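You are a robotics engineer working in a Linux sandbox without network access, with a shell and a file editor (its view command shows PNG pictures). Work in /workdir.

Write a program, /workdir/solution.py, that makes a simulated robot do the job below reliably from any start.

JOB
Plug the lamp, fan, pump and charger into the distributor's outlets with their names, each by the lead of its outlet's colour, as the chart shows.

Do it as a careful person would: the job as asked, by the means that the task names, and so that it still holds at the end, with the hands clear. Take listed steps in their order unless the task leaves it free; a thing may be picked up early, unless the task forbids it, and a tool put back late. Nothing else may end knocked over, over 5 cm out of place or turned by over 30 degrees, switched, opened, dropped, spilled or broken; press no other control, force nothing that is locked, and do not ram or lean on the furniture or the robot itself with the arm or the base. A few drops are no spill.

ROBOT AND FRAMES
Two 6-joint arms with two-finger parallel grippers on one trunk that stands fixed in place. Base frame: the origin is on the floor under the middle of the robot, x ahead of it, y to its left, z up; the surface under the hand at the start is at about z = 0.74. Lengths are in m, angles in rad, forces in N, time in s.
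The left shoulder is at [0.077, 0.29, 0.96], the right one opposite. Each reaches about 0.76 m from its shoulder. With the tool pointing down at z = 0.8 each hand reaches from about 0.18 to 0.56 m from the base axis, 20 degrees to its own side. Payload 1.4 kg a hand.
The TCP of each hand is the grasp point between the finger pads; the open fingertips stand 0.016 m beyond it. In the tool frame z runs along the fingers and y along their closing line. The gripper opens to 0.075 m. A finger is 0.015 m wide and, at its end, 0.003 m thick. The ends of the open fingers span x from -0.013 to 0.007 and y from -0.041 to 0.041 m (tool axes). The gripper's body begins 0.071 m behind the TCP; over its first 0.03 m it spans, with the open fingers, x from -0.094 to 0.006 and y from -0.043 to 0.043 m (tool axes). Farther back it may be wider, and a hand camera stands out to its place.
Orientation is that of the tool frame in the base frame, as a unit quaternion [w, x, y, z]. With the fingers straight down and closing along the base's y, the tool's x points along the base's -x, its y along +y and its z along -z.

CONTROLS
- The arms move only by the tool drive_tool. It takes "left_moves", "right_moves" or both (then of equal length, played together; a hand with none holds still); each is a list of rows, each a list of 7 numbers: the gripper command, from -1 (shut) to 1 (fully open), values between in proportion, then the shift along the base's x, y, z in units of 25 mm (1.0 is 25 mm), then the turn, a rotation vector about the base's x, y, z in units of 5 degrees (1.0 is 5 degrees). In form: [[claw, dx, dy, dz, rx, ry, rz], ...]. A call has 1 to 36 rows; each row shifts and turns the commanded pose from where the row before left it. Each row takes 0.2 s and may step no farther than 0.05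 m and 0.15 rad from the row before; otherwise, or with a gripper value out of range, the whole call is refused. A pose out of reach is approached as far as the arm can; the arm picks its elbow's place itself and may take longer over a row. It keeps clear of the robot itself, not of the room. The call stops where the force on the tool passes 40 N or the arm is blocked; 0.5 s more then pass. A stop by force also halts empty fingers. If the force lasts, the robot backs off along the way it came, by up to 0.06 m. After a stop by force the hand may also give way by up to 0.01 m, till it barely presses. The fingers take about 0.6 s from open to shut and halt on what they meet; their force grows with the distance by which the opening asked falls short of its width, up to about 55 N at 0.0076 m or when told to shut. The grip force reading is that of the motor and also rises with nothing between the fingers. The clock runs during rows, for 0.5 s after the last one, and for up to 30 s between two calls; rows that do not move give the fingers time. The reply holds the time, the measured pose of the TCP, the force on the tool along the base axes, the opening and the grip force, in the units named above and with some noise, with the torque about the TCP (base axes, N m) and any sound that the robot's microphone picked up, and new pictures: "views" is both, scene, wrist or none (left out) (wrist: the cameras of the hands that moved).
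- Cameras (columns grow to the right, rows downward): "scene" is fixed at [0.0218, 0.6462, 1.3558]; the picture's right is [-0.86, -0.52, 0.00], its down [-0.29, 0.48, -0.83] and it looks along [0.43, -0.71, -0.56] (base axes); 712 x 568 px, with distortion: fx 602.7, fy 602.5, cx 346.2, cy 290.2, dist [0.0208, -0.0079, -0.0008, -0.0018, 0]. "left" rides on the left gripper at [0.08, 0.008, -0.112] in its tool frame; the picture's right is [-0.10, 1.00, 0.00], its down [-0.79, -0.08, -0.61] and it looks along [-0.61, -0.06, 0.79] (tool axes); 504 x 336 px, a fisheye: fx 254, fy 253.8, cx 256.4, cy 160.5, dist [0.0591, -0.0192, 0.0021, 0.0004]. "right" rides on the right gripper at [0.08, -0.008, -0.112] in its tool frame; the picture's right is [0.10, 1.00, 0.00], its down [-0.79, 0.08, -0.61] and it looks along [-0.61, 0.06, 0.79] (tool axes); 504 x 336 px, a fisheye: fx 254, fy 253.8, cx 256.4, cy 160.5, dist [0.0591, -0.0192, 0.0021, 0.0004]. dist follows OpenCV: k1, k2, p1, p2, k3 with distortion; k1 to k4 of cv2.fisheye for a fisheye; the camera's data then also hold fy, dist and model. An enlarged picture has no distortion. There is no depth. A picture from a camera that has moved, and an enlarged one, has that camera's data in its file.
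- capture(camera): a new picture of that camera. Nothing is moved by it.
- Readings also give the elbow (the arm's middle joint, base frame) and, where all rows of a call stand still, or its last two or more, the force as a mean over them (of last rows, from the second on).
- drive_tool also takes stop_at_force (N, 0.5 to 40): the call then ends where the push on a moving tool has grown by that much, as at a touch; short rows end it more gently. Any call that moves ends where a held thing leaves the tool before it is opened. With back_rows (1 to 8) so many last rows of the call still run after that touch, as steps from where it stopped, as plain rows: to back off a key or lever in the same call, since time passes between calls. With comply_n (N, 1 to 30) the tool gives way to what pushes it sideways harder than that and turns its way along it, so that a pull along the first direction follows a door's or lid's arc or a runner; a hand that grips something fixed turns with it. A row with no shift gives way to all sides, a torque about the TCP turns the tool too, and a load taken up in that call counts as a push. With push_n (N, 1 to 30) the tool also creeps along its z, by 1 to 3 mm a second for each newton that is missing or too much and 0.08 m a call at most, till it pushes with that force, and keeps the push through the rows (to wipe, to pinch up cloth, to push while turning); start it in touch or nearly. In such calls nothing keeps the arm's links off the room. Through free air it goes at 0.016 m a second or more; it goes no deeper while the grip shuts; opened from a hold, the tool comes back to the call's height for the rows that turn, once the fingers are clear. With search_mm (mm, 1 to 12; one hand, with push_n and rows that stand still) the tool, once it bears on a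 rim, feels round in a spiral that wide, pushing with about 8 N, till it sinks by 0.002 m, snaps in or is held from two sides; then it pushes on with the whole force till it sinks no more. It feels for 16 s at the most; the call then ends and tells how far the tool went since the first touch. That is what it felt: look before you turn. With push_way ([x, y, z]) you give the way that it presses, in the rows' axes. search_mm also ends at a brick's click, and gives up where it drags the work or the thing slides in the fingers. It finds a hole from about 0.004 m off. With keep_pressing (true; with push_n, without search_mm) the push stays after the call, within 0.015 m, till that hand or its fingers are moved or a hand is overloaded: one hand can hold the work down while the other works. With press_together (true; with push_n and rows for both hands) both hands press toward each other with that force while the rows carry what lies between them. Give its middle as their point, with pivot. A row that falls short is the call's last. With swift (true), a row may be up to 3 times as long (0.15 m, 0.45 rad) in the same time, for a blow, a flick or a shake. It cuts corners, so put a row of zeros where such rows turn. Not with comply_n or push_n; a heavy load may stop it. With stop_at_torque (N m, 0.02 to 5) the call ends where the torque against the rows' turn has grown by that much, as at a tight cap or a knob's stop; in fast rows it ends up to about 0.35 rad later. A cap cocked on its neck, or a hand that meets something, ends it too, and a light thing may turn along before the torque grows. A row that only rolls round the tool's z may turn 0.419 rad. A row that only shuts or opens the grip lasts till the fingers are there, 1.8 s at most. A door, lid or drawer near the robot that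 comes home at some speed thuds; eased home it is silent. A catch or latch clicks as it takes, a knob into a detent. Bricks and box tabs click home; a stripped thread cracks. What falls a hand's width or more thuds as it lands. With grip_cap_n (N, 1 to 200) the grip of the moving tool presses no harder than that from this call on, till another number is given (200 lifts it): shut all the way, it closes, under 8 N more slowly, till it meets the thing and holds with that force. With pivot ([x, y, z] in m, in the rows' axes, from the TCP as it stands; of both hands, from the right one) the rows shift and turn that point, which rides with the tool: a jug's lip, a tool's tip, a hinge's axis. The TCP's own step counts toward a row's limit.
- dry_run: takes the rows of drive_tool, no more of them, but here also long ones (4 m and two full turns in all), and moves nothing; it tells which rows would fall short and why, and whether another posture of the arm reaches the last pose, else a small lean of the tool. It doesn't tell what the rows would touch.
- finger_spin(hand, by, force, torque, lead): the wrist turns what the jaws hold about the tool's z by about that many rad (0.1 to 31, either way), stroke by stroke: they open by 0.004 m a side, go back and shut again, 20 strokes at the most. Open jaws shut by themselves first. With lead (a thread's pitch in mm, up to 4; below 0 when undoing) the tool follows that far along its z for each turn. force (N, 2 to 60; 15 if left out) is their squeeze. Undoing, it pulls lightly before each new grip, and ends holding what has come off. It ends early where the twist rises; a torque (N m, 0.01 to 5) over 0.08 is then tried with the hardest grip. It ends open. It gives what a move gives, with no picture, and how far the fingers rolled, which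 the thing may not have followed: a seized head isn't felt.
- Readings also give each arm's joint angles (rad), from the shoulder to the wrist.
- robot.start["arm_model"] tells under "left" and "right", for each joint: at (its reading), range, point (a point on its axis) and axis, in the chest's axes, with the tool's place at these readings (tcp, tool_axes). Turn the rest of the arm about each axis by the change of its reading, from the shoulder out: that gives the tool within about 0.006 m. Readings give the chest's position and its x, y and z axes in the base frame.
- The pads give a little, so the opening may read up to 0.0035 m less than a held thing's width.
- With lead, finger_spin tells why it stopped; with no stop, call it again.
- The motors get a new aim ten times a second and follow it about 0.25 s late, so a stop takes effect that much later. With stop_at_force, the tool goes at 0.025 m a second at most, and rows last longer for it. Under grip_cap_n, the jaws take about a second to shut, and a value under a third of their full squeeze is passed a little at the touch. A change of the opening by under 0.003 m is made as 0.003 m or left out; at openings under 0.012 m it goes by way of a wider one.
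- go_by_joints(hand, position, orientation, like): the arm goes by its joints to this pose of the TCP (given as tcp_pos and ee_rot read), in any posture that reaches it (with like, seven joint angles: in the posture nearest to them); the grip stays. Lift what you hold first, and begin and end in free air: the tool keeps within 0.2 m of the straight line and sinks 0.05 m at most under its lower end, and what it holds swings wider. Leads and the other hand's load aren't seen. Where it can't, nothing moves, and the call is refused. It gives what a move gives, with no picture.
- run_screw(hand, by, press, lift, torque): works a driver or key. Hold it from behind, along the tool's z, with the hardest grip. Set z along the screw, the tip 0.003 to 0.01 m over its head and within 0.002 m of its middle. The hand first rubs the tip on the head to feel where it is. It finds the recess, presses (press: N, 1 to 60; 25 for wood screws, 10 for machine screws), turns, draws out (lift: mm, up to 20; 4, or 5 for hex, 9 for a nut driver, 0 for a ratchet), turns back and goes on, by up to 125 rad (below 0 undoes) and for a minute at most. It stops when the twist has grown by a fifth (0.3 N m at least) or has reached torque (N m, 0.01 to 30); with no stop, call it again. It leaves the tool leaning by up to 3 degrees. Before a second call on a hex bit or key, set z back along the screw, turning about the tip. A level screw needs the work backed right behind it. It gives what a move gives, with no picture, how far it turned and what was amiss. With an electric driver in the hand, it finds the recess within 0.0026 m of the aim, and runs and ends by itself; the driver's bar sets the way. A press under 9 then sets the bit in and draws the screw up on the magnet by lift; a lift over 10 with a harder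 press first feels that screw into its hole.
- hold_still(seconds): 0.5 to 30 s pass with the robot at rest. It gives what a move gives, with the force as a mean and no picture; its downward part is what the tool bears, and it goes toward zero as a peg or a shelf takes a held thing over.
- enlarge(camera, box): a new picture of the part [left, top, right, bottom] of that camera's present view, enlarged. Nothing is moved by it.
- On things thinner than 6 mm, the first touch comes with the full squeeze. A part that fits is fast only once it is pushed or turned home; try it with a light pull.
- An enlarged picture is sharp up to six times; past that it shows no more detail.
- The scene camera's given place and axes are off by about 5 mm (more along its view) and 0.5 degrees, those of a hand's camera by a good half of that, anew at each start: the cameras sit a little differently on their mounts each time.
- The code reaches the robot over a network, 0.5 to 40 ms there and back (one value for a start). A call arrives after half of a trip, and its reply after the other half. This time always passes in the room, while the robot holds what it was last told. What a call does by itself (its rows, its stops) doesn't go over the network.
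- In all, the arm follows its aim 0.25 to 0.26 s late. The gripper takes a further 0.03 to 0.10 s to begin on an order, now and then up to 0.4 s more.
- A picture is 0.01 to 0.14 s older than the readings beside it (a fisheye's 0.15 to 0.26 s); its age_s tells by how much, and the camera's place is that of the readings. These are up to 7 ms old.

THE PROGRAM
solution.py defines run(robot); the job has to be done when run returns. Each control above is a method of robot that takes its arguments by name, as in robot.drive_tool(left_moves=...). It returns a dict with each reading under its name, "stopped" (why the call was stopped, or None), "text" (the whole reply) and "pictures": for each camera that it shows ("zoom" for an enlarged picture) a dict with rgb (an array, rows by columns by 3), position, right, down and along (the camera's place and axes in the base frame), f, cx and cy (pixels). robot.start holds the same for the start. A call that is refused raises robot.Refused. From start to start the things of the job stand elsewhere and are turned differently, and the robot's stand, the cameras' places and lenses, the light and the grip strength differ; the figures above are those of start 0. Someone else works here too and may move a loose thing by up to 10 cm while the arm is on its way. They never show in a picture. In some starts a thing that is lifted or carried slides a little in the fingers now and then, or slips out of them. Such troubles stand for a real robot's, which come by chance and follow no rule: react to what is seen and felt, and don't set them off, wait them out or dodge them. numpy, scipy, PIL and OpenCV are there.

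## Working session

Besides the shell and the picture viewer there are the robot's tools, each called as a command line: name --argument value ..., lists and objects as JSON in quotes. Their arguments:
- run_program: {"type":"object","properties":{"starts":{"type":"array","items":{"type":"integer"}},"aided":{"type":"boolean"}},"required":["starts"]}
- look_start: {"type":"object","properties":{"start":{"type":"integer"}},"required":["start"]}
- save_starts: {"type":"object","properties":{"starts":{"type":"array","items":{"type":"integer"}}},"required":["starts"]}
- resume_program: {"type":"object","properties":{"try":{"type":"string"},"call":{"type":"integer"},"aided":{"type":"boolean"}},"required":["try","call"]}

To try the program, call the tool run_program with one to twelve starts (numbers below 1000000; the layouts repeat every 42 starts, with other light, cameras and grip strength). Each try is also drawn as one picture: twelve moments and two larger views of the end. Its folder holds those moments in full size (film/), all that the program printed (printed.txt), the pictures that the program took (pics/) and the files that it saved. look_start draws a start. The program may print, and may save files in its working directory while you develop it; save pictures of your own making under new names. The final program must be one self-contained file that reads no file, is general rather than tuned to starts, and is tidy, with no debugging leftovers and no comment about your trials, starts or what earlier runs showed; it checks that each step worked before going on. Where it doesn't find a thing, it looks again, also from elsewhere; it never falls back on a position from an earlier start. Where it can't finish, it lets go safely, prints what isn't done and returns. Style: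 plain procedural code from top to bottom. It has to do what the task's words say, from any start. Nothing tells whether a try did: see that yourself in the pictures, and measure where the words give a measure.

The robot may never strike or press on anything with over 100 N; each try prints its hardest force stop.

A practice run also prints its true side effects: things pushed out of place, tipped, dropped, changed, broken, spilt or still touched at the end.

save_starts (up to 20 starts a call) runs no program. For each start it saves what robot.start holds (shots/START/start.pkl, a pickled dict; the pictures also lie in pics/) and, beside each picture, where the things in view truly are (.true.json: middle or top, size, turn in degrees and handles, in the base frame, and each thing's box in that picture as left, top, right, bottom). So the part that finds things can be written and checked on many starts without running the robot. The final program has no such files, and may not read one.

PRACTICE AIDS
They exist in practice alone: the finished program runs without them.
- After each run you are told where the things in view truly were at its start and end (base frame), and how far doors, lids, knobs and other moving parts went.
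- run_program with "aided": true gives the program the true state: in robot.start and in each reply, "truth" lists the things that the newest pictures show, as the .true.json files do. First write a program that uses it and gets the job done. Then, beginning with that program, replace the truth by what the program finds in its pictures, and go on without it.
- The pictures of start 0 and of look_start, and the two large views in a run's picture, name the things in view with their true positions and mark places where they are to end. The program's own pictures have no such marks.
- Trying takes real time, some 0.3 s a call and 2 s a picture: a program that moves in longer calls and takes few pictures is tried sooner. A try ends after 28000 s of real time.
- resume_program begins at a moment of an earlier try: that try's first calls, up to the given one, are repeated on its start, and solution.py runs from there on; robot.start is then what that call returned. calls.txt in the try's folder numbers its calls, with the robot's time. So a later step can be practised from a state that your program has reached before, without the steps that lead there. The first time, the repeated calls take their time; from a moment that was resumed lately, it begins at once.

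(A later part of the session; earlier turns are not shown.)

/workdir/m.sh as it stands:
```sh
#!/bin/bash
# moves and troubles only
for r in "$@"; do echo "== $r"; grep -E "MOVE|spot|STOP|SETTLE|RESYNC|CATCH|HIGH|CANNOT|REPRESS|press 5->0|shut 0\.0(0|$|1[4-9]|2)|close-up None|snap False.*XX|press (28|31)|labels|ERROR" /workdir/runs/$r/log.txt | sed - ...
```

run_program --starts '[2,3,8,12,22,26]' --aided true

```text
start 2: the program ran to its end; ended at 585 s after 328 calls; force stops 0; side effects: none; picture: runs/019_start2/film.png
truly, at the start (base frame, m): yellow lead middle [0.463, -0.078, 0.768]; yellow plug middle [0.391, -0.182, 0.747], turned 155.0 degrees; yellow plug middle [0.432, -0.201, 0.747], turned 155.0 degrees; green lead middle [0.507, 0.276, 0.749]; green plug middle [0.459, 0.388, 0.747], turned 9.0 degrees; green plug middle [0.503, 0.395, 0.747], turned 9.0 degrees; blue lead middle [0.395, 0.082, 0.743]; blue plug middle [0.359, 0.21, 0.747], turned 6.0 degrees; blue plug middle [0.404, 0.215, 0.747], turned 6.0 degrees; red lead middle [0.353, -0.136, 0.743]; red plug middle [0.326, -0.266, 0.747], turned 178.0 degrees; red plug middle [0.371, -0.268, 0.747], turned 178.0 degrees; walnut wedge middle [0.457, 0.455, 0.751], turned 0.0 degrees
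truly, at the end (base frame, m): yellow lead middle [0.392, 0.136, 0.758]; yellow plug middle [0.468, 0.07, 0.777], turned -128.0 degrees; yellow plug middle [0.468, 0.299, 0.777], turned -88.0 degrees; green lead middle [0.372, 0.059, 0.757]; green plug middle [0.469, 0.18, 0.776], turned -70.0 degrees; green plug middle [0.469, -0.05, 0.776], turned -90.0 degrees; blue lead middle [0.4, -0.034, 0.765]; blue plug middle [0.469, 0.03, 0.776], turned 21.0 degrees; blue plug middle [0.468, -0.16, 0.775], turned -91.0 degrees; red lead middle [0.373, -0.12, 0.756]; red plug middle [0.469, -0.28, 0.776], turned -91.0 degrees; red plug middle [0.469, -0.009, 0.776], turned -91.0 degrees; step ladder middle [0.337, -0.714, 0.957], turned -90.0 degrees; walnut wedge middle [0.457, 0.455, 0.751], turned 0.0 degrees; oak guard rail middle [0.345, 0.62, 0.744], turned -90.0 degrees; white shelf strip middle [0.5, 0.53, 0.776], turned 0.0 degrees

start 3: the program ran to its end; ended at 2539 s after 886 calls; force stops 1, the hardest at 175 N; side effects: pump lead blue is still touched; picture: runs/019_start3/film.png
truly, at the start (base frame, m): yellow lead middle [0.338, -0.185, 0.743]; yellow plug middle [0.387, -0.308, 0.747], turned -148.0 degrees; yellow plug middle [0.426, -0.285, 0.747], turned -148.0 degrees; green lead middle [0.452, 0.243, 0.743]; green plug middle [0.487, 0.325, 0.747], turned 24.0 degrees; green plug middle [0.528, 0.343, 0.747], turned 24.0 degrees; blue lead middle [0.285, 0.104, 0.743]; blue plug middle [0.308, 0.235, 0.747], turned -20.0 degrees; blue plug middle [0.35, 0.22, 0.747], turned -20.0 degrees; red lead middle [0.277, -0.194, 0.744]; red plug middle [0.288, -0.328, 0.747], turned -165.0 degrees; red plug middle [0.331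, -0.315, 0.747], turned -165.0 degrees
truly, at the end (base frame, m): yellow lead middle [0.39, 0.152, 0.764]; yellow plug middle [0.468, 0.02, 0.776], turned -91.0 degrees; yellow plug middle [0.469, 0.25, 0.776], turned 16.0 degrees; green lead middle [0.296, -0.098, 0.701]; green plug middle [0.468, -0.1, 0.775], turned 12.0 degrees; green plug middle [0.256, -0.099, 0.52], turned -170.0 degrees; blue lead middle [0.201, 0.381, 0.93]; blue plug middle [0.185, 0.409, 0.812], turned -24.0 degrees; blue plug middle [0.199, 0.363, 0.793], turned -5.0 degrees; red lead middle [0.359, -0.195, 0.757]; red plug middle [0.469, -0.33, 0.776], turned -90.0 degrees; red plug middle [0.469, -0.06, 0.776], turned -90.0 degrees; oak guard rail middle [0.345, 0.57, 0.744], turned -90.0 degrees; walnut wedge middle [0.457, 0.405, 0.751], turned 0.0 degrees; white shelf strip middle [0.5, 0.48, 0.776], turned 0.0 degrees; step ladder middle [0.337, -0.764, 0.957], turned -90.0 degrees
Not done: the blue lead is not plugged into its outlet.
Not done: the blue lead is not plugged into its device.
Not done: the green lead is not plugged into its device.

start 8: the program ran to its end; ended at 760 s after 392 calls; force stops 0; side effects: none; picture: runs/019_start8/film.png
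truly, at the start (base frame, m): yellow lead middle [0.372, -0.173, 0.744]; yellow plug middle [0.409, -0.301, 0.747], turned -159.0 degrees; yellow plug middle [0.448, -0.281, 0.747], turned -154.0 degrees; green lead middle [0.458, 0.258, 0.743]; green plug middle [0.462, 0.357, 0.747], turned 25.0 degrees; green plug middle [0.503, 0.376, 0.747], turned 25.0 degrees; blue lead middle [0.275, 0.162, 0.742]; blue plug middle [0.314, 0.289, 0.747], turned -27.0 degrees; blue plug middle [0.354, 0.268, 0.747], turned -27.0 degrees; red lead middle [0.325, -0.129, 0.743]; red plug middle [0.303, -0.261, 0.747], turned 179.0 degrees; red plug middle [0.339, -0.259, 0.747], turned 179.0 degrees; walnut wedge middle [0.457, 0.455, 0.751], turned 0.0 degrees
truly, at the end (base frame, m): yellow lead middle [0.404, 0.132, 0.761]; yellow plug middle [0.469, 0.07, 0.776], turned -91.0 degrees; yellow plug middle [0.468, 0.298, 0.776], turned -86.0 degrees; green lead middle [0.376, 0.075, 0.758]; green plug middle [0.469, -0.05, 0.776], turned -90.0 degrees; green plug middle [0.469, 0.18, 0.776], turned -90.0 degrees; blue lead middle [0.349, -0.057, 0.758]; blue plug middle [0.469, 0.03, 0.776], turned -90.0 degrees; blue plug middle [0.469, -0.16, 0.776], turned -91.0 degrees; red lead middle [0.407, -0.096, 0.767]; red plug middle [0.469, -0.279, 0.776], turned 88.0 degrees; red plug middle [0.469, -0.01, 0.776], turned 90.0 degrees; step ladder middle [0.337, -0.714, 0.957], turned -90.0 degrees; walnut wedge middle [0.457, 0.455, 0.751], turned 0.0 degrees; oak guard rail middle [0.345, 0.62, 0.744], turned -90.0 degrees; white shelf strip middle [0.5, 0.53, 0.776], turned 0.0 degrees

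start 12: the program ran to its end; ended at 648 s after 382 calls; force stops 0; side effects: none; picture: runs/019_start12/film.png
truly, at the start (base frame, m): yellow lead middle [0.486, -0.064, 0.745]; yellow plug middle [0.434, -0.184, 0.747], turned 164.0 degrees; yellow plug middle [0.477, -0.198, 0.747], turned 164.0 degrees; green lead middle [0.467, 0.1, 0.744]; green plug middle [0.45, 0.232, 0.747], turned 1.0 degrees; green plug middle [0.494, 0.229, 0.747], turned -5.0 degrees; blue lead middle [0.425, 0.035, 0.744]; blue plug middle [0.352, 0.143, 0.747], turned 23.0 degrees; blue plug middle [0.377, 0.158, 0.747], turned 29.0 degrees; red lead middle [0.42, -0.203, 0.743]; red plug middle [0.436, -0.298, 0.747], turned 156.0 degrees; red plug middle [0.478, -0.316, 0.747], turned 156.0 degrees
truly, at the end (base frame, m): yellow lead middle [0.422, 0.178, 0.757]; yellow plug middle [0.519, 0.3, 0.776], turned -89.0 degrees; yellow plug middle [0.519, 0.07, 0.777], turned 90.0 degrees; green lead middle [0.465, 0.031, 0.764]; green plug middle [0.519, 0.179, 0.776], turned -88.0 degrees; green plug middle [0.519, -0.049, 0.776], turned -92.0 degrees; blue lead middle [0.457, -0.045, 0.766]; blue plug middle [0.519, 0.03, 0.776], turned -90.0 degrees; blue plug middle [0.518, -0.16, 0.777], turned -90.0 degrees; red lead middle [0.418, -0.157, 0.757]; red plug middle [0.518, -0.28, 0.775], turned -90.0 degrees; red plug middle [0.519, -0.01, 0.776], turned -90.0 degrees; step ladder middle [0.387, -0.714, 0.957], turned -90.0 degrees; oak guard rail middle [0.395, 0.62, 0.744], turned -90.0 degrees; walnut wedge middle [0.507, 0.455, 0.751], turned 0.0 degrees; white shelf strip middle [0.55, 0.53, 0.776], turned 0.0 degrees

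start 22: the program ran to its end; ended at 866 s after 423 calls; force stops 0; side effects: none; picture: runs/019_start22/film.png
truly, at the start (base frame, m): yellow lead middle [0.338, -0.278, 0.744]; yellow plug middle [0.246, -0.375, 0.747], turned 146.0 degrees; yellow plug middle [0.284, -0.398, 0.747], turned 148.0 degrees; green lead middle [0.445, -0.234, 0.744]; green plug middle [0.525, -0.131, 0.747], turned -44.0 degrees; green plug middle [0.557, -0.161, 0.747], turned -47.0 degrees; blue lead middle [0.465, -0.046, 0.743]; blue plug middle [0.59, -0.002, 0.747], turned -80.0 degrees; blue plug middle [0.598, -0.046, 0.747], turned -80.0 degrees; red lead middle [0.238, -0.439, 0.743]; red plug middle [0.122, -0.504, 0.747], turned 129.0 degrees; red plug middle [0.15, -0.539, 0.747], turned 129.0 degrees
truly, at the end (base frame, m): yellow lead middle [0.451, -0.17, 0.765]; yellow plug middle [0.452, -0.282, 0.776], turned 45.0 degrees; yellow plug middle [0.614, -0.119, 0.776], turned -135.0 degrees; green lead middle [0.383, -0.254, 0.758]; green plug middle [0.529, -0.204, 0.776], turned 45.0 degrees; green plug middle [0.367, -0.367, 0.777], turned -135.0 degrees; blue lead middle [0.061, -0.143, 0.066]; blue plug middle [0.177, -0.134, 0.053], turned 112.0 degrees; blue plug middle [0.197, -0.11, 0.053], turned 30.0 degrees; red lead middle [0.274, -0.37, 0.765]; red plug middle [0.204, -0.529, 0.776], turned 45.0 degrees; red plug middle [0.395, -0.338, 0.777], turned -135.0 degrees
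Not done: the blue lead is not plugged into its outlet.
Not done: the blue lead is not plugged into its device.

start 26: the program ran to its end; ended at 583 s after 323 calls; force stops 0; side effects: none; picture: runs/019_start26/film.png
truly, at the start (base frame, m): yellow lead middle [0.392, -0.039, 0.743]; yellow plug middle [0.383, -0.172, 0.747], turned -174.0 degrees; yellow plug middle [0.428, -0.168, 0.747], turned -174.0 degrees; green lead middle [0.456, 0.105, 0.766]; green plug middle [0.377, 0.203, 0.747], turned 29.0 degrees; green plug middle [0.416, 0.225, 0.747], turned 29.0 degrees; blue lead middle [0.342, 0.224, 0.743]; blue plug middle [0.311, 0.343, 0.747], turned 21.0 degrees; blue plug middle [0.354, 0.359, 0.747], turned 21.0 degrees; red lead middle [0.358, -0.167, 0.743]; red plug middle [0.369, -0.28, 0.747], turned 169.0 degrees; red plug middle [0.413, -0.289, 0.747], turned 169.0 degrees
truly, at the end (base frame, m): yellow lead middle [0.374, 0.158, 0.768]; yellow plug middle [0.469, 0.07, 0.776], turned -174.0 degrees; yellow plug middle [0.468, 0.299, 0.777], turned -89.0 degrees; green lead middle [0.442, 0.026, 0.77]; green plug middle [0.469, 0.18, 0.776], turned 90.0 degrees; green plug middle [0.469, -0.051, 0.776], turned -89.0 degrees; blue lead middle [0.349, -0.059, 0.755]; blue plug middle [0.469, 0.03, 0.776], turned -90.0 degrees; blue plug middle [0.469, -0.16, 0.776], turned -90.0 degrees; red lead middle [0.367, -0.157, 0.755]; red plug middle [0.469, -0.28, 0.776], turned -90.0 degrees; red plug middle [0.469, -0.01, 0.776], turned -90.0 degrees; step ladder middle [0.337, -0.714, 0.957], turned -90.0 degrees; walnut wedge middle [0.457, 0.455, 0.751], turned 0.0 degrees; oak guard rail middle [0.345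, 0.62, 0.744], turned -90.0 degrees; white shelf strip middle [0.5, 0.53, 0.776], turned 0.0 degrees
```

```bash
cd /workdir && ./m.sh 019_start3 | head -70; ./m.sh 019_start22 | head -50
```

```text
== 019_start3
 26.4 labels (0, 2, 3, 1) margin 0.90
 35.1 right blue (-135,259,6.7 h69) -> -0.17 [0.0, 0.55, 0.0, -0.008] c0.24
 97.9 right blue (-191,125,6.8 h81) -> 0.02 c-3.87
 170.1 right yellow (-97,-268,6.6 h-58) -> 0.06 c2.02
 241.6 left yellow (-142,-72,6.4 h-80) -> 0.29 c-3.98
 273.1 HIGH carry
 275.8 STOP left row 11 (left hand): the force on the tool passed its limit at 175 N (the readings are from after the stop)
 275.8 spot (-110,300,7.0 h45)
 275.8 HIGH carry
 296.5 left yellow (-126,237,6.1 h43) -> 0.29 c-3.13
 356.4 STOP left row 9 (left hand): the arm was blocked
 356.4 press 28.0->4.0 depth -23.3 F [-1.8, -0.2, -0.6] snap False
 357.7 SETTLE failed 1 [-27.9 0. -5.8]
 376.5 STOP left row 9 (left hand): the arm was blocked
 376.5 press 28.0->4.0 depth -20.8 F [-0.7, -0.5, 0.8] snap False
 377.8 SETTLE failed 1 [-25.8 -1.6 -5.2]
 398.7 STOP left row 10 (left hand): the arm was blocked
 398.7 press 28.0->4.0 depth -24.0 F [-1.8, 0.8, 0.5] snap False
 400.1 SETTLE failed 1 [-27.8 -0.3 -7.6]
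 415.0 press 5->0 depth -4.7 F [-0.4, -1.2, -0.4] snap False
 438.0 RESYNC left [ 0.004 0.119 -0.012 -0.031 0.002 -0.005]
 447.6 right red (-153,-275,6.3 h-75) -> -0.02 c0.12
 501.1 right red (-198,-257,6.5 h-72) -> -0.29 c-3.98
 562.8 left green (39,382,9.8 h119) -> None [-0.3, -0.2, -0.5, -0.008] c4.60
 584.9 shut 0.0149
 599.3 left green (47,381,6.8 h-82) -> None [3.142, 0.15, 0.5, 0.0] c5.57
 628.8 left green (49,379,4.4 h102) -> None [0.0, -0.2, -0.5, -0.008] c6.57
 653.9 spot (-140,90,7.0 h0)
 673.6 left green (-22,360,6.4 h103) -> 0.17 [0.0, 0.35, 0.0, -0.008] c1.85
 723.8 press 5->0 depth -5.1 F [-1.0, -1.1, 0.1] snap False
 725.6 CANNOT insert True
 730.0 spot (-110,90,7.0 h0)
 749.5 right green (-116,89,5.9 h19) -> -0.06 c5.35
 766.5 shut 0.0181
 780.0 left green (-116,92,9.2 h19) -> -0.06 roll -0.2 c1.06
 802.3 shut 0.0184
 814.9 right green (-116,93,8.1 h23) -> -0.06 c3.64
 833.3 shut 0.0184
 846.7 left green (-116,91,6.8 h19) -> 0.17 c5.27
 870.5 CANNOT insert False
 873.5 spot (-110,-0,7.0 h0)
 892.6 right green (-126,34,6.5 h23) -> -0.06 c0.10
 932.0 STOP right row 8 (right hand): the arm was blocked
 932.0 press 28.0->4.0 depth 4.3 F [-0.5, 0.6, 0.3] snap False
 935.9 STOP right row 8 (right hand): the arm was blocked
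 935.9 press 31.0->4.0 depth -11.0 F [-2.0, -1.1, 0.1] snap False
 938.7 CANNOT insert False
 941.9 spot (-110,-0,7.0 h0)
 941.9 RESYNC right [ 0.005 0.092 0.013 -0.022 -0.001 0.004]
 961.2 left green (-111,9.8,6 h14) -> -0.06 roll -0.2 c0.56
 982.5 CANNOT insert False
 985.5 spot (-80,-90,7.0 h0)
1004.9 right green (-108,-86,6.4 h5) -> -0.06 c0.74
1086.8 left green-CORD (-248,10,6.0 h-150) -> None [0.0, 0.45, 0.0, 0.0] c-0.50
1098.8 close-up None
1137.4 left green-CORD (-250,-82,6.0 h-165) -> None [0.0, 0.45, 0.0, 0.0] c1.00
1156.3 close-up None
1195.4 right green-CORD (-228,-58,6.0 h150) -> None [0.0, 0.45, 0.0, 0.0] c2.50
1241.9 REPRESS
1314.3 right green (-35,-36,6.9 h-21) -> None [0.0, 0.45, 0.0, -0.032] c3.02
1341.0 close-up None
1395.6 right blue (-17,129,7.3 h-64) -> -0.17 [0.0, 0.35, 0.3, -0.008] c1.99
1425.5 close-up None
1475.2 right blue (-63,-26,6.9 h-46) -> -0.17 [0.0, 0.55, 0.0, -0.008] c0.82
1494.3 close-up None
1540.3 right green (-141,-83,7.2 h175) -> None [3.142, 0.45, 0.0, 0.0] c3.79
1564.0 close-up None
1614.3 right green (-101,-83,9.1 h12) -> 0.17 [0.0, 0.55, 0.0, -0.008] roll 0.2 c1.63
1635.0 close-up None
== 019_start22
 21.7 labels (0, 2, 3, 1) margin 0.89
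 32.3 right green (-24,221,5.4 h82) -> -0.06 [0.0, 0.45, -0.3, -0.008] c1.10
 103.4 right green (-101,217,5.4 h80) -> 0.17 c-3.66
 170.4 right red (-47,-335,6.6 h-92) -> -0.02 c2.57
 279.1 right red (-123,-322,6.9 h-97) -> -0.29 [0.0, 0.35, -0.3, -0.008] roll 0.4 c-2.23
 356.1 right yellow (-66,-190,7.8 h-64) -> 0.29 roll 0.4 c2.86
 406.0 press 5->0 depth 4.2 F [-0.7, 0.1, 0.1] snap False
 439.4 right yellow (-133,-117,6.5 h-79) -> 0.06 [0.4, ] c-3.07
 508.9 right blue (-76,332,6.3 h52) -> -0.17 [0.0, 0.55, 0.0, -0.008] roll -0.4 c1.04
 541.2 SETTLE failed 1 [ 0.9 4.5 -38.6]
 543.4 SETTLE failed 1 [ 32.9 -23.1 -39.1]
 544.1 SETTLE failed 1 [ 0.8 5.5 -39.1]
 546.2 SETTLE failed 1 [ 32.9 -22.6 -37.4]
 546.9 SETTLE failed 1 [ 0.7 6. -37.4]
 549.1 SETTLE failed 1 [ 32.9 -22.5 -34.6]
 549.8 SETTLE failed 1 [ 0.7 6. -37.1]
 552.0 SETTLE failed 1 [ 32.5 -22.2 -39.1]
 552.7 SETTLE failed 1 [ 0.4 6.4 -36.6]
 554.8 SETTLE failed 1 [ 33.9 -20.7 -35.7]
 555.5 SETTLE failed 1 [ 0.4 6.3 -36.7]
 557.6 SETTLE failed 1 [ 31.2 -23.4 -35.4]
 559.9 spot (-140,30,7.0 h0)
 559.9 RESYNC right [ 0.369 0.449 -0.191 0.195 -0.092 -0.45 ]
 561.2 CATCH UP right [ 0.297 -0.259 -0.022 0.113 0.164 -0.047] ["right hand out of reach, approached as far as the arm can: row 1 (row 1: t
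 571.0 RESYNC right [ 0.303 -0.258 -0.021 0.114 0.165 -0.046]
```

View /workdir/runs/019_start3/film.png

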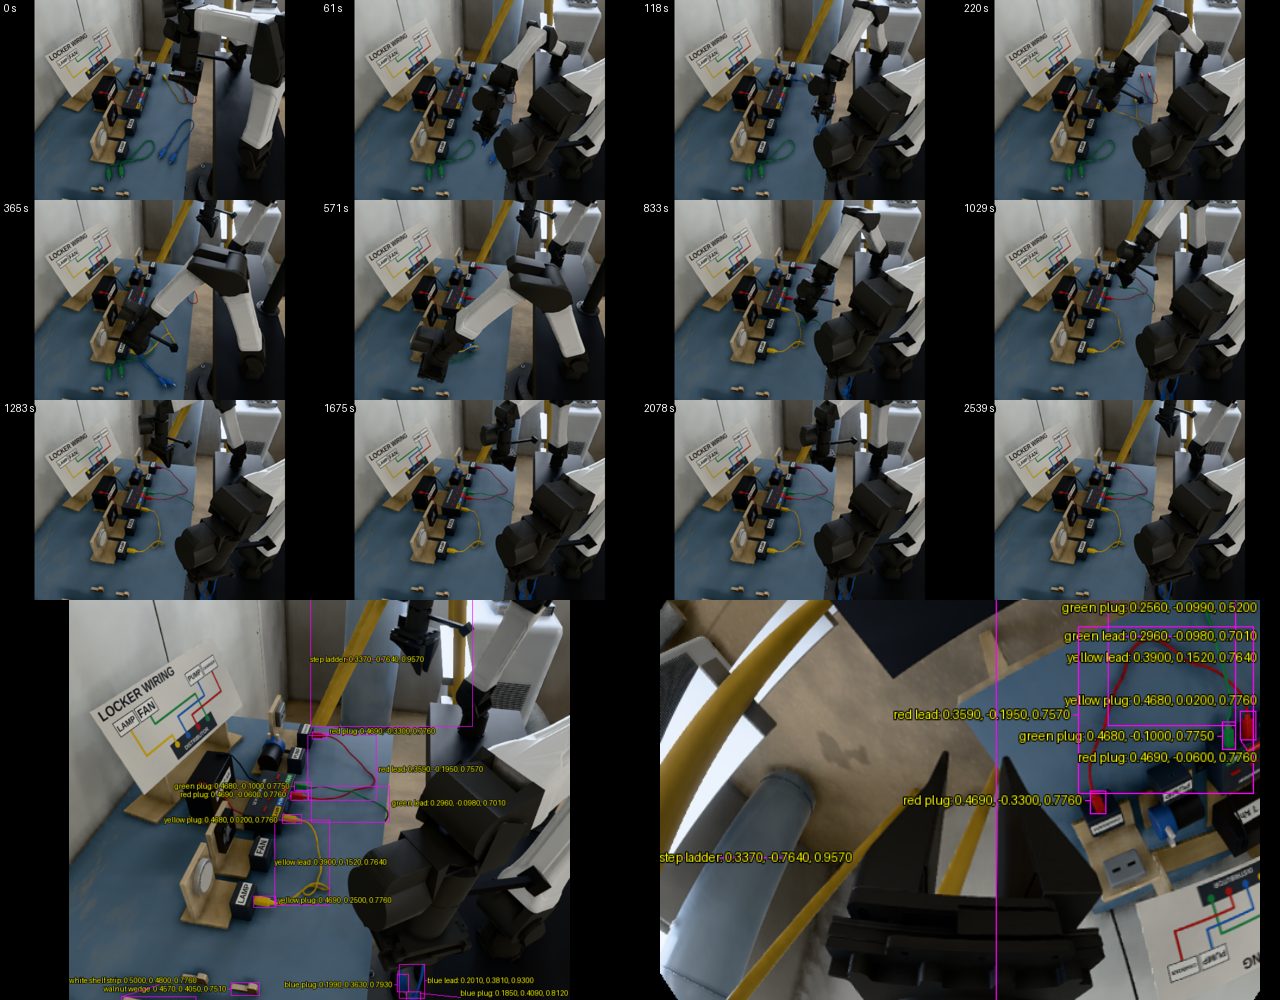

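```bash
cd /workdir && awk '$1>236 && $1<300' runs/019_start3/log.txt | grep -v score | cut -c1-220; grep -n "" runs/019_start3/calls.txt | awk -F: '$1>150 && $1<185' | cut -c1-200; cat t9.py
```

```text
 241.6    locate left n=[135, 136] err=[-3.3  0.2 -4.5] [-2.7  6.8  1.4] new=[-0.1  0.1 -0.1] [ 0.1 -0.1  0.3] m2=0
 241.6 survey r(-0.154,-0.275,-74,0.94,1.00) r(-0.197,-0.288,-75,0.89,1.00) y(-0.143,-0.072,-80,0.82,1.00) g(0.002,0.366,115,0.79,1.00) g(0.043,0.383,114,0.76,1.00)
 241.6 MOVE left yellow (-142.8,-72.2,6.4 h-80.0 p-2.1) -> 0.29 style [0.0, 0.45, 0.0, -0.008] roll 0 cost -3.98
 257.4    locate left n=[71, 80] err=[-1.6 -0.4 -5.2] [0.8 6.6 2. ] new=[0.2 0.2 0.1] [ 1.3  3.2 -1.1] m2=1
 257.4    locate left n=[71, 77] err=[-1.6 -0.4 -5.1] [1.  6.5 1.9] new=[0.2 0.2 0.1] [ 1.5  3.  -1.2] m2=1
 257.4    close-up (-142.1,-74.2,8.2 h-81.7 p-2.5) fit 0.81 TRUE [0.342, -0.111, 0.747] yaw -172.0 tilt 90
 257.4    grip swept 0.0 opening 0.03 higher 0
 262.5    locate left n=[59, 59] err=[-1.7 -0.5 -5.1] [1.4 7.1 1.9] new=[-0.1  0.   0. ] [ 0.4  0.8 -0.2] m2=0
 262.5    locate left n=[59, 61] err=[-1.7 -0.5 -5.1] [1.5 7.1 1.8] new=[-0.1  0.   0. ] [ 0.5  0.8 -0.3] m2=0
 262.5    close-up (-142.0,-74.1,7.9 h-81.5 p0.9) fit 0.86 TRUE [0.342, -0.111, 0.747] yaw -172.0 tilt 90
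 262.5    grip swept 0.0 opening 0.03 higher 0
 269.8    down miss [ 0.3  0.3 -3.3]
 271.4    shut 0.013
 273.1    HIGH carry
 275.8    STOP left: stopped in row 11 (left hand): the force on the tool passed its limit at 175 N (the readings are from after the stop); the commanded pose is now the measured one
 275.8    spot (-110.0,300.0,7.0 h45.8 p0.0)
 275.8    HIGH carry
 281.1    locate left n=[33, 31] err=[-1.4  1.3 -4.6] [-5.   6.3  1.2] new=[-0.2  0.3  0.1] [0.1 0.2 0.6] m2=0
 290.2    locate left n=[127, 124] err=[-3.1  0.5 -4.3] [-2.   6.7  2.2] new=[-0.   0.   0.2] [ 0.5 -0.1 -0.1] m2=1
 296.5    locate right n=[153, 156] err=[-2.1  4.8 -3.4] [ 0.4 -3.3  0.7] new=[ 0.1 -0.2 -0.3] [ 0.6 -0.5  0.6] m2=4
 296.5 survey r(-0.153,-0.275,-75,0.96,1.00) r(-0.197,-0.288,-76,0.87,1.00) g(0.001,0.365,113,0.84,1.00) g(0.042,0.384,116,0.71,1.00) y(-0.126,0.237,44,0.75,1.00)
 296.5 MOVE left yellow (-126.2,237.3,6.1 h43.8 p-4.2) -> 0.29 style [0.0, 0.45, 0.0, -0.008] roll 0 cost -3.13
151:151 321.1 s drive_tool
152:152 321.9 s enlarge
153:153 325.9 s drive_tool
154:154 326.8 s drive_tool
155:155 328.2 s drive_tool
156:156 330.1 s drive_tool
157:157 331.8 s drive_tool
158:158 334.1 s drive_tool
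159:159 335.9 s drive_tool
160:160 335.9 s capture
161:161 336.6 s enlarge
162:162 340.2 s drive_tool
163:163 341.1 s drive_tool
164:164 342.1 s drive_tool
165:165 342.1 s capture
166:166 343.0 s enlarge
167:167 344.2 s drive_tool
168:168 345.1 s drive_tool
169:169 346.0 s drive_tool
170:170 347.0 s drive_tool
171:171 347.9 s drive_tool
172:172 349.0 s drive_tool
173:173 350.2 s drive_tool
174:174 351.5 s drive_tool
175:175 354.1 s drive_tool
176:176 356.4 s drive_tool
177:177 357.7 s drive_tool
178:178 357.7 s capture
179:179 358.6 s enlarge
180:180 361.5 s drive_tool
181:181 362.5 s drive_tool
182:182 362.5 s capture
183:183 363.4 s enlarge
184:184 364.5 s drive_tool
import dev,sys
from dev import *
L=load(sys.argv[1]); ts=[float(a) for a in sys.argv[2:]]; ims=[]
for t in ts:
    e=min(L,key=lambda e:abs(e['time']-t))
    for p in e['pics']:
        im=bgr(dec(p)); im=cv2.resize(im,None,fx=336/im.shape[0],fy=336/im.shape[0]); cv2.putText(im,str(e['time']),(5,20),0,0.6,(255,255,255),2); ims.append(im)
    if len(e['pics'])==2: ims[-2:]=[np.concatenate(ims[-2:],1)]
mont(ims,2,'v/a.png')
```

```bash
cd /workdir && awk '$1>500 && $1<575' runs/019_start22/log.txt | grep -v score | cut -c1-260 | head -50; ls runs/019_start22/film
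```

```text
 502.6    locate right n=[154, 150] err=[ 1.4 -2.2  2. ] [18.8  0.1 -3.6] new=[-0.  -0.1  0.1] [0.3 0.4 0.4] m2=1
 508.9    locate left n=[142, 144] err=[0.2 0.4 3.2] [ 4.8 -2.8  3.8] new=[0.1 0.1 0.1] [ 0.3 -0.4  0.6] m2=0
 508.9 survey b(-0.113,0.359,55,0.85,1.00) b(-0.077,0.332,52,0.80,1.00)
 508.9 MOVE right blue (-76.6,332.2,6.3 h52.4 p-3.0) -> -0.17 style [0.0, 0.55, 0.0, -0.008] roll -0.4 cost 1.04
 519.7    locate right n=[23, 23] err=[2.5 0.2 2.5] [-17.4   8.7   1.4] new=[0. 0. 0.] [0. 0. 0.] m2=0
 519.7    locate right n=[23, 23] err=[2.5 0.2 2.5] [-17.4   8.7   1.4] new=[0. 0. 0.] [0. 0. 0.] m2=0
 519.7    close-up (-78.4,332.3,7.8 h55.1 p-3.8) fit 0.67 TRUE [0.598, -0.046, 0.747] yaw -80.0 tilt 90
 519.7    grip swept 0.0 opening 0.03 higher 0
 524.1    locate right n=[19, 18] err=[2.4 0.3 2.5] [-18.    8.1   1.6] new=[0. 0. 0.] [0. 0. 0.] m2=0
 524.1    locate right n=[19, 19] err=[2.4 0.3 2.5] [-18.    8.1   1.6] new=[0. 0. 0.] [0. 0. 0.] m2=0
 524.1    close-up (-78.7,332.3,8.0 h55.0 p-3.1) fit 0.72 TRUE [0.598, -0.046, 0.747] yaw -80.0 tilt 90
 524.1    grip swept 0.0 opening 0.03 higher 0
 533.1    down miss [-0.5 -0.4 -0.9]
 534.6    shut 0.0129
 541.2    SETTLE failed 1 [  0.9   4.5 -38.6]
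 541.2    locate right n=[92, 90] err=[ 3.2 -1.9  2.3] [15.7  5.3 -2. ] new=[ 0.4 -0.2 -0.2] [ 0.4 -0.1  1.4] m2=2
 541.2    locate right n=[92, 90] err=[ 3.1 -2.   2.3] [15.5  5.3 -1.8] new=[ 0.3 -0.2 -0.2] [ 0.3 -0.1  1.5] m2=2
 541.2    held (-76.5,-174.4,75.8 h0.6 p2.8) share 0.61 change [-0.5 -2.6 -0.5  1.  -0.1 -0.4] TRUE [0.243, -0.406, 0.814] yaw -134.0 tilt 93
 543.4    SETTLE failed 1 [ 32.9 -23.1 -39.1]
 544.1    SETTLE failed 1 [  0.8   5.5 -39.1]
 544.1    locate right n=[93, 99] err=[ 3.  -1.8  2.2] [15.4  5.1 -2.9] new=[-0.1  0.1 -0.1] [-0.1 -0.2 -1. ] m2=2
 544.1    locate right n=[96, 98] err=[ 3.  -1.7  2.2] [15.2  5.  -2.9] new=[-0.1  0.2 -0.1] [-0.2 -0.3 -1. ] m2=3
 544.1    held (-76.1,-174.7,74.3 h0.7 p2.8) share 0.63 change [-0.2 -0.3 -0.3  0.7  0.2 -0.4] TRUE [0.243, -0.405, 0.814] yaw -135.0 tilt 93
 546.2    SETTLE failed 1 [ 32.9 -22.6 -37.4]
 546.9    SETTLE failed 1 [  0.7   6.  -37.4]
 546.9    locate right n=[94, 96] err=[ 3.  -1.8  2.1] [15.3  5.1 -3.1] new=[ 0.  -0.  -0.1] [-0.   0.1  0. ] m2=0
 546.9    locate right n=[97, 90] err=[ 3.  -1.8  2.1] [15.2  5.1 -3.2] new=[ 0.  -0.  -0.1] [-0.1  0.1 -0.1] m2=0
 546.9    held (-76.0,-174.7,73.9 h0.8 p3.0) share 0.54 change [-0.2 -0.1 -0.2  0.2 -0.1 -0.1] TRUE [0.243, -0.405, 0.814] yaw -135.0 tilt 93
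 549.1    SETTLE failed 1 [ 32.9 -22.5 -34.6]
 549.8    SETTLE failed 1 [  0.7   6.  -37.1]
 549.8    locate right n=[92, 92] err=[ 3.  -1.9  2.1] [15.3  5.3 -3.2] new=[-0.  -0.1 -0.1] [0.  0.1 0. ] m2=0
 549.8    locate right n=[94, 98] err=[ 3.  -1.8  2.1] [15.1  5.2 -3.3] new=[ 0.  -0.  -0.1] [-0.1  0.  -0. ] m2=0
 549.8    held (-75.5,-174.7,73.6 h1.0 p3.4) share 0.57 change [-0.4 -0.5 -0.1  0.7  0.1 -0.2] TRUE [0.242, -0.405, 0.814] yaw -135.0 tilt 93
 552.0    SETTLE failed 1 [ 32.5 -22.2 -39.1]
 552.7    SETTLE failed 1 [  0.4   6.4 -36.6]
 552.7    locate right n=[93, 97] err=[ 3.  -1.8  2.1] [15.2  5.3 -3.2] new=[-0.  -0.  -0.1] [-0.1  0.1  0.1] m2=0
 552.7    locate right n=[95, 94] err=[ 3.  -1.9  2.1] [15.   5.2 -3.3] new=[ 0.  -0.1 -0.1] [-0.2  0.  -0. ] m2=0
 552.7    held (-75.6,-174.7,73.6 h1.0 p3.3) share 0.57 change [-0.1  0.  -0.2 -0.  -0.  -0. ] TRUE [0.242, -0.405, 0.814] yaw -135.0 tilt 93
 554.8    SETTLE failed 1 [ 33.9 -20.7 -35.7]
 555.5    SETTLE failed 1 [  0.4   6.3 -36.7]
 555.5    locate right n=[107, 104] err=[ 3.  -1.8  2.1] [15.3  5.3 -3.2] new=[-0.  -0.  -0.1] [0.1 0.1 0.1] m2=0
 555.5    locate right n=[102, 104] err=[ 3.  -1.8  2.1] [15.2  5.2 -3.2] new=[ 0.   0.  -0.1] [-0.   0.1  0.1] m2=0
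 555.5    held (-75.2,-174.8,73.5 h1.1 p3.3) share 0.57 change [-0.2 -0.1 -0.2  0.2 -0.1 -0.2] TRUE [0.242, -0.405, 0.814] yaw -135.0 tilt 93
 557.6    SETTLE failed 1 [ 31.2 -23.4 -35.4]
 559.9    spot (-140.0,30.0,7.0 h0.0 p0.0)
 559.9    RESYNC right [ 0.369  0.449 -0.191  0.195 -0.092 -0.45 ]
 561.2    CATCH UP right [ 0.297 -0.259 -0.022  0.113  0.164 -0.047] ["right hand out of reach, approached as far as the arm can: row 1 (row 1: the arm would meet the robot's body; short by 0.039 m and 0.052 rad)"]
 564.4    locate right n=[38, 36] err=[ 3.  -0.5  2.3] [ 2.6  3.7 -0.3] new=[-0.2 -0.1 -0. ] [0.1 0.  0.2] m2=0
 571.0    RESYNC right [ 0.303 -0.258 -0.021  0.114  0.165 -0.046]
 573.7    locate right n=[143, 141] err=[ 1.4 -2.1  1.9] [18.4 -0.1 -3.8] new=[0.  0.1 0. ] [0.2 0.2 0.2] m2=0
00_0s.png
01_28s.png
02_76s.png
03_99s.png
04_139s.png
05_186s.png
06_273s.png
07_356s.png
08_452s.png
09_558s.png
10_773s.png
11_866s.png
```

```bash
cd /workdir && rm -f v/*.png; python3 t9.py 019_start3 241.6 257.4 262.5 281.1 290.2 296.5; grep -n "" runs/019_start3/calls.txt | sed -n '118,140p' | cut -c1-100 | tr '\n' ';'; ls runs/019_start3/film
```

```text
118:118 223.2 s drive_tool;119:119 224.3 s drive_tool;120:120 226.9 s drive_tool;121:121 228.0 s drive_tool;122:122 229.3 s drive_tool;123:123 230.5 s drive_tool;124:124 231.8 s drive_tool;125:125 232.5 s enlarge;126:126 235.6 s drive_tool;127:127 238.7 s drive_tool;128:128 241.6 s drive_tool;129:129 257.4 s drive_tool;130:130 258.1 s enlarge;131:131 262.5 s drive_tool;132:132 263.1 s enlarge;133:133 266.6 s drive_tool;134:134 267.6 s drive_tool;135:135 268.5 s drive_tool;136:136 269.8 s drive_tool;137:137 271.4 s drive_tool;138:138 273.1 s drive_tool;139:139 275.8 s drive_tool;140:140 281.1 s drive_tool;00_0s.png
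01_61s.png
02_118s.png
03_220s.png
04_365s.png
05_571s.png
06_833s.png
07_1029s.png
08_1283s.png
09_1675s.png
10_2078s.png
11_2539s.png
```

View /workdir/v/a.png

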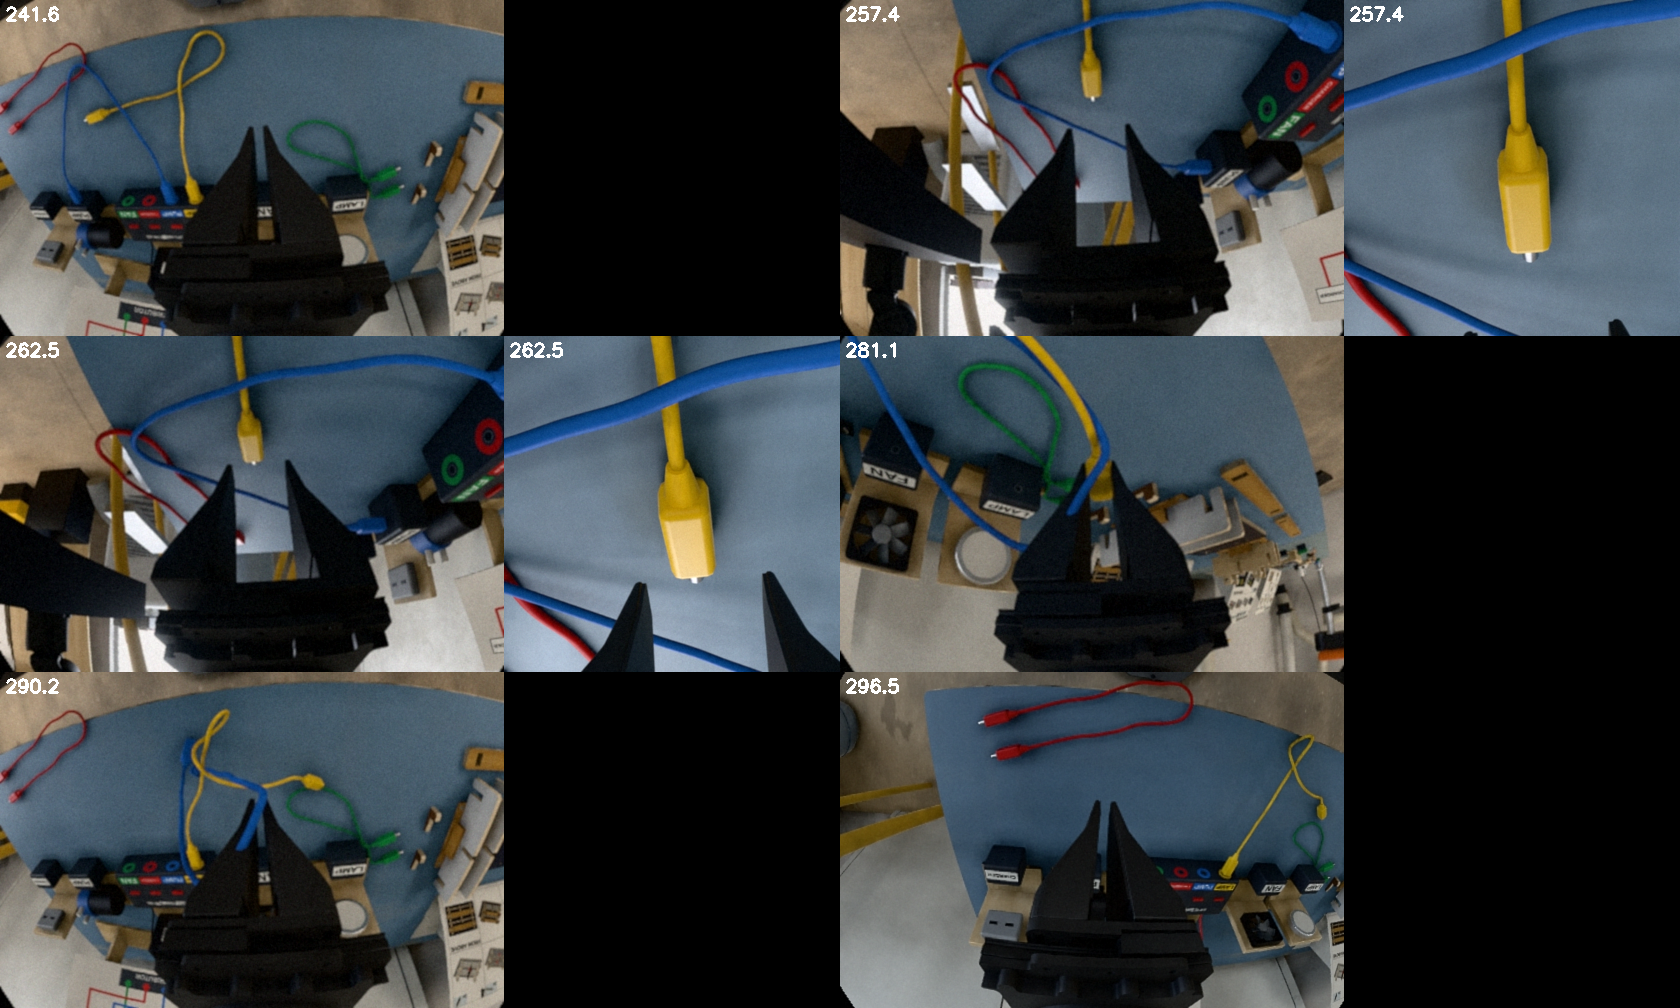

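```bash
cd /workdir && ./m.sh 017_start22 | head -14; ./m.sh 019_start2 019_start8 019_start12 019_start26; grep -n "" runs/019_start22/calls.txt | awk '$2>500 && $2<545' | tr '\n' ';'; grep -n "" runs/019_start3/calls.txt | awk '$2>155 && $2<200' | tr '\n' ';'
```

```text
== 017_start22
 20.2 labels (0, 2, 3, 1) margin 0.87
 29.6 right green (-24,220,5.6 h84) -> -0.06 [0.0, 0.45, -0.3, -0.008] c1.15
 78.5 press 5->0 depth 8.3 F [-1.3, 0.0, 0.1] snap False
 93.1 press 5->0 depth 6.8 F [-0.1, 0.8, 0.6] snap False
 108.3 press 5->0 depth 4.5 F [-0.4, 0.8, 0.0] snap False
 137.0 right green (-103,219,6.1 h87) -> 0.17 c-3.79
 199.3 right red (-47,-336,6.4 h-93) -> -0.02 c0.88
 254.3 press 28.0->4.0 depth 16.2 F [-3.5, 2.0, 0.1] snap True
 268.2 right yellow (-43,-127,10 h-75) -> 0.06 c2.22
 337.4 right yellow (-95,-159,5.9 h-81) -> 0.29 [0.0, 0.35, 0.0, -0.008] roll 0.4 c-2.73
 407.8 right red (-258,96,7.5 h-150) -> -0.29 [-0.4, 0.35, 0.0, -0.008] roll 0.55 c-1.90
 445.4 spot (-170,-0,7.0 h0)
 469.6 right blue (-76,332,6.1 h53) -> 0.02 [0.0, 0.55, 0.0, -0.008] c0.64
== 019_start2
 27.0 labels (0, 2, 3, 1) margin 0.90
 35.5 right red (-113,-278,6.3 h-91) -> -0.02 c0.94
 96.5 right red (-167,-141,7.1 h-56) -> -0.29 c-3.98
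 148.4 STOP right row 10 (right hand): the arm was blocked
 148.4 press 28.0->4.0 depth 8.5 F [0.7, -0.2, -2.9] snap True
 165.0 left yellow (-52,-211,6.9 h-114) -> 0.29 [0.2, 0.45, 0.3, -0.008] c3.36
 239.4 left yellow (-107,-100,6.9 h-109) -> 0.06 c-3.74
 312.8 right blue (-80,206,5.9 h94) -> -0.17 [0.0, 0.55, -0.3, -0.008] c1.02
 363.9 STOP right row 11 (right hand): the arm was blocked
 363.9 press 28.0->4.0 depth 7.3 F [1.4, -0.5, -1.9] snap True
 380.0 left blue (-172,153,6.6 h70) -> 0.02 c-3.88
 438.3 left green (19,385,5.2 h93) -> -0.06 [-0.2, 0.45, -0.3, -0.008] c2.28
 503.9 left green (-70,311,5.8 h99) -> 0.17 [0.0, 0.45, -0.3, -0.008] c-3.20
== 019_start8
 26.2 labels (0, 2, 3, 1) margin 0.89
 35.0 left blue (-130,258,6.2 h62) -> -0.17 roll -0.4 c1.01
 98.8 right blue (-187,127,6.5 h82) -> 0.02 c-3.87
 162.1 right yellow (-75,-311,6.4 h-68) -> 0.06 [0.0, 0.55, 0.0, -0.008] c3.05
 236.6 right yellow (-48,-234,6.0 h-76) -> None c-1.78
 268.5 spot (-110,150,7.0 h45)
 268.5 HIGH carry
 290.4 left yellow (-107,133,7.1 h95) -> 0.29 [-0.4, ] c-3.20
 355.4 left red (-175,-95,9.4 h-86) -> -0.02 c1.62
 418.9 left red (-197,-89,6.4 h-110) -> None c-0.83
 451.4 spot (-140,-210,7.0 h-45)
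 471.8 right red (-134,-148,6.8 h-89) -> -0.29 [0.2, 0.35, 0.0, -0.008] c-2.92
 538.9 left green (18,367,5.9 h112) -> None [0.0, -0.2, -0.3, -0.008] c3.55
 563.1 spot (-110,180,7.0 h0)
 582.6 left green (-105,173,9.7 h-25) -> -0.06 c1.07
 595.2 close-up None
 610.0 left green (-26,406,6.2 h105) -> -0.06 [-0.2, ] c0.77
 674.4 right green (-124,159,6.0 h120) -> 0.17 [-0.2, 0.55, 0.0, -0.008] roll 0.4 c-1.89
== 019_start12
 26.3 labels (2, 0, 1, 3) margin 0.04
 43.2 labels (0, 2, 3, 1) margin 0.52
 52.0 right red (-56,-327,6.1 h-112) -> -0.02 c1.30
 119.8 right red (-145,-225,6.2 h-107) -> -0.29 [0.2, 0.35, 0.0, -0.008] c-3.38
 168.0 press 5->0 depth -1.9 F [-1.3, 0.8, -0.7] snap False
 190.3 STOP right row 10 (right hand): the arm was blocked
 190.3 press 28.0->4.0 depth 6.9 F [0.7, 0.9, -5.1] snap True
 206.4 left green (-40,222,5.3 h81) -> -0.06 [0.0, 0.55, 0.0, -0.008] roll -0.2 c4.04
 278.3 left green (-90,205,6.1 h74) -> 0.17 c-3.96
 341.7 right blue (-156,148,6.2 h121) -> -0.17 [-0.2, 0.55, 0.0, -0.008] c4.28
 412.4 right blue (-187,94,6.5 h104) -> 0.02 [0.0, 0.55, 0.0, -0.008] c-3.67
 470.3 press 5->0 depth 3.5 F [0.0, 0.4, -0.8] snap False
 504.8 left yellow (-103,-198,6.0 h-107) -> 0.29 [0.0, 0.55, 0.3, -0.008] c2.35
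 565.1 left yellow (-87,-128,6.4 h-80) -> 0.06 [0.0, 0.55, 0.0, -0.008] c-3.59
== 019_start26
 26.9 labels (0, 2, 3, 1) margin 0.72
 35.6 right red (-71,-300,6.0 h-100) -> -0.02 c1.26
 97.6 right red (-154,-188,6.5 h-89) -> -0.29 [0.2, ] c-3.58
 165.2 right green (-68,214,6.3 h118) -> -0.06 [-0.2, 0.55, -0.3, -0.008] c1.44
 229.1 press 28.0->4.0 depth 11.6 F [-4.3, -0.6, -0.3] snap True
 243.9 right green (-143,173,6.6 h118) -> 0.17 [0.0, 0.55, 0.0, -0.008] roll 0.4 c-2.19
 311.4 left yellow (-56,-179,5.9 h-81) -> 0.29 [0.0, 0.55, 0.0, -0.008] c0.22
 379.4 left yellow (-144,-126,6.4 h-83) -> 0.06 c-3.59
 445.4 left blue (-130,350,6.2 h109) -> -0.17 roll -0.4 c1.01
 508.9 right blue (-139,161,5.9 h90) -> 0.02 c-3.87
264:264 502.6 s drive_tool;265:265 504.6 s drive_tool;266:266 508.9 s drive_tool;267:267 515.4 s drive_tool;268:268 519.7 s drive_tool;269:269 520.6 s enlarge;270:270 524.1 s drive_tool;271:271 524.5 s enlarge;272:272 527.3 s drive_tool;273:273 528.2 s drive_tool;274:274 529.1 s drive_tool;275:275 530.0 s drive_tool;276:276 530.9 s drive_tool;277:277 532.2 s drive_tool;278:278 533.1 s drive_tool;279:279 534.6 s drive_tool;280:280 536.3 s drive_tool;281:281 540.3 s drive_tool;282:282 541.2 s drive_tool;283:283 541.2 s capture;284:284 541.8 s enlarge;285:285 543.4 s drive_tool;286:286 544.1 s drive_tool;287:287 544.1 s capture;288:288 544.6 s enlarge;83:83 156.1 s drive_tool;84:84 157.5 s drive_tool;85:85 158.6 s drive_tool;86:86 159.9 s drive_tool;87:87 160.8 s enlarge;88:88 163.8 s drive_tool;89:89 167.0 s drive_tool;90:90 170.1 s drive_tool;91:91 183.9 s drive_tool;92:92 186.9 s drive_tool;93:93 187.6 s enlarge;94:94 191.6 s drive_tool;95:95 192.1 s enlarge;96:96 196.7 s drive_tool;97:97 197.6 s drive_tool;98:98 198.5 s drive_tool;99:99 199.5 s drive_tool;
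```

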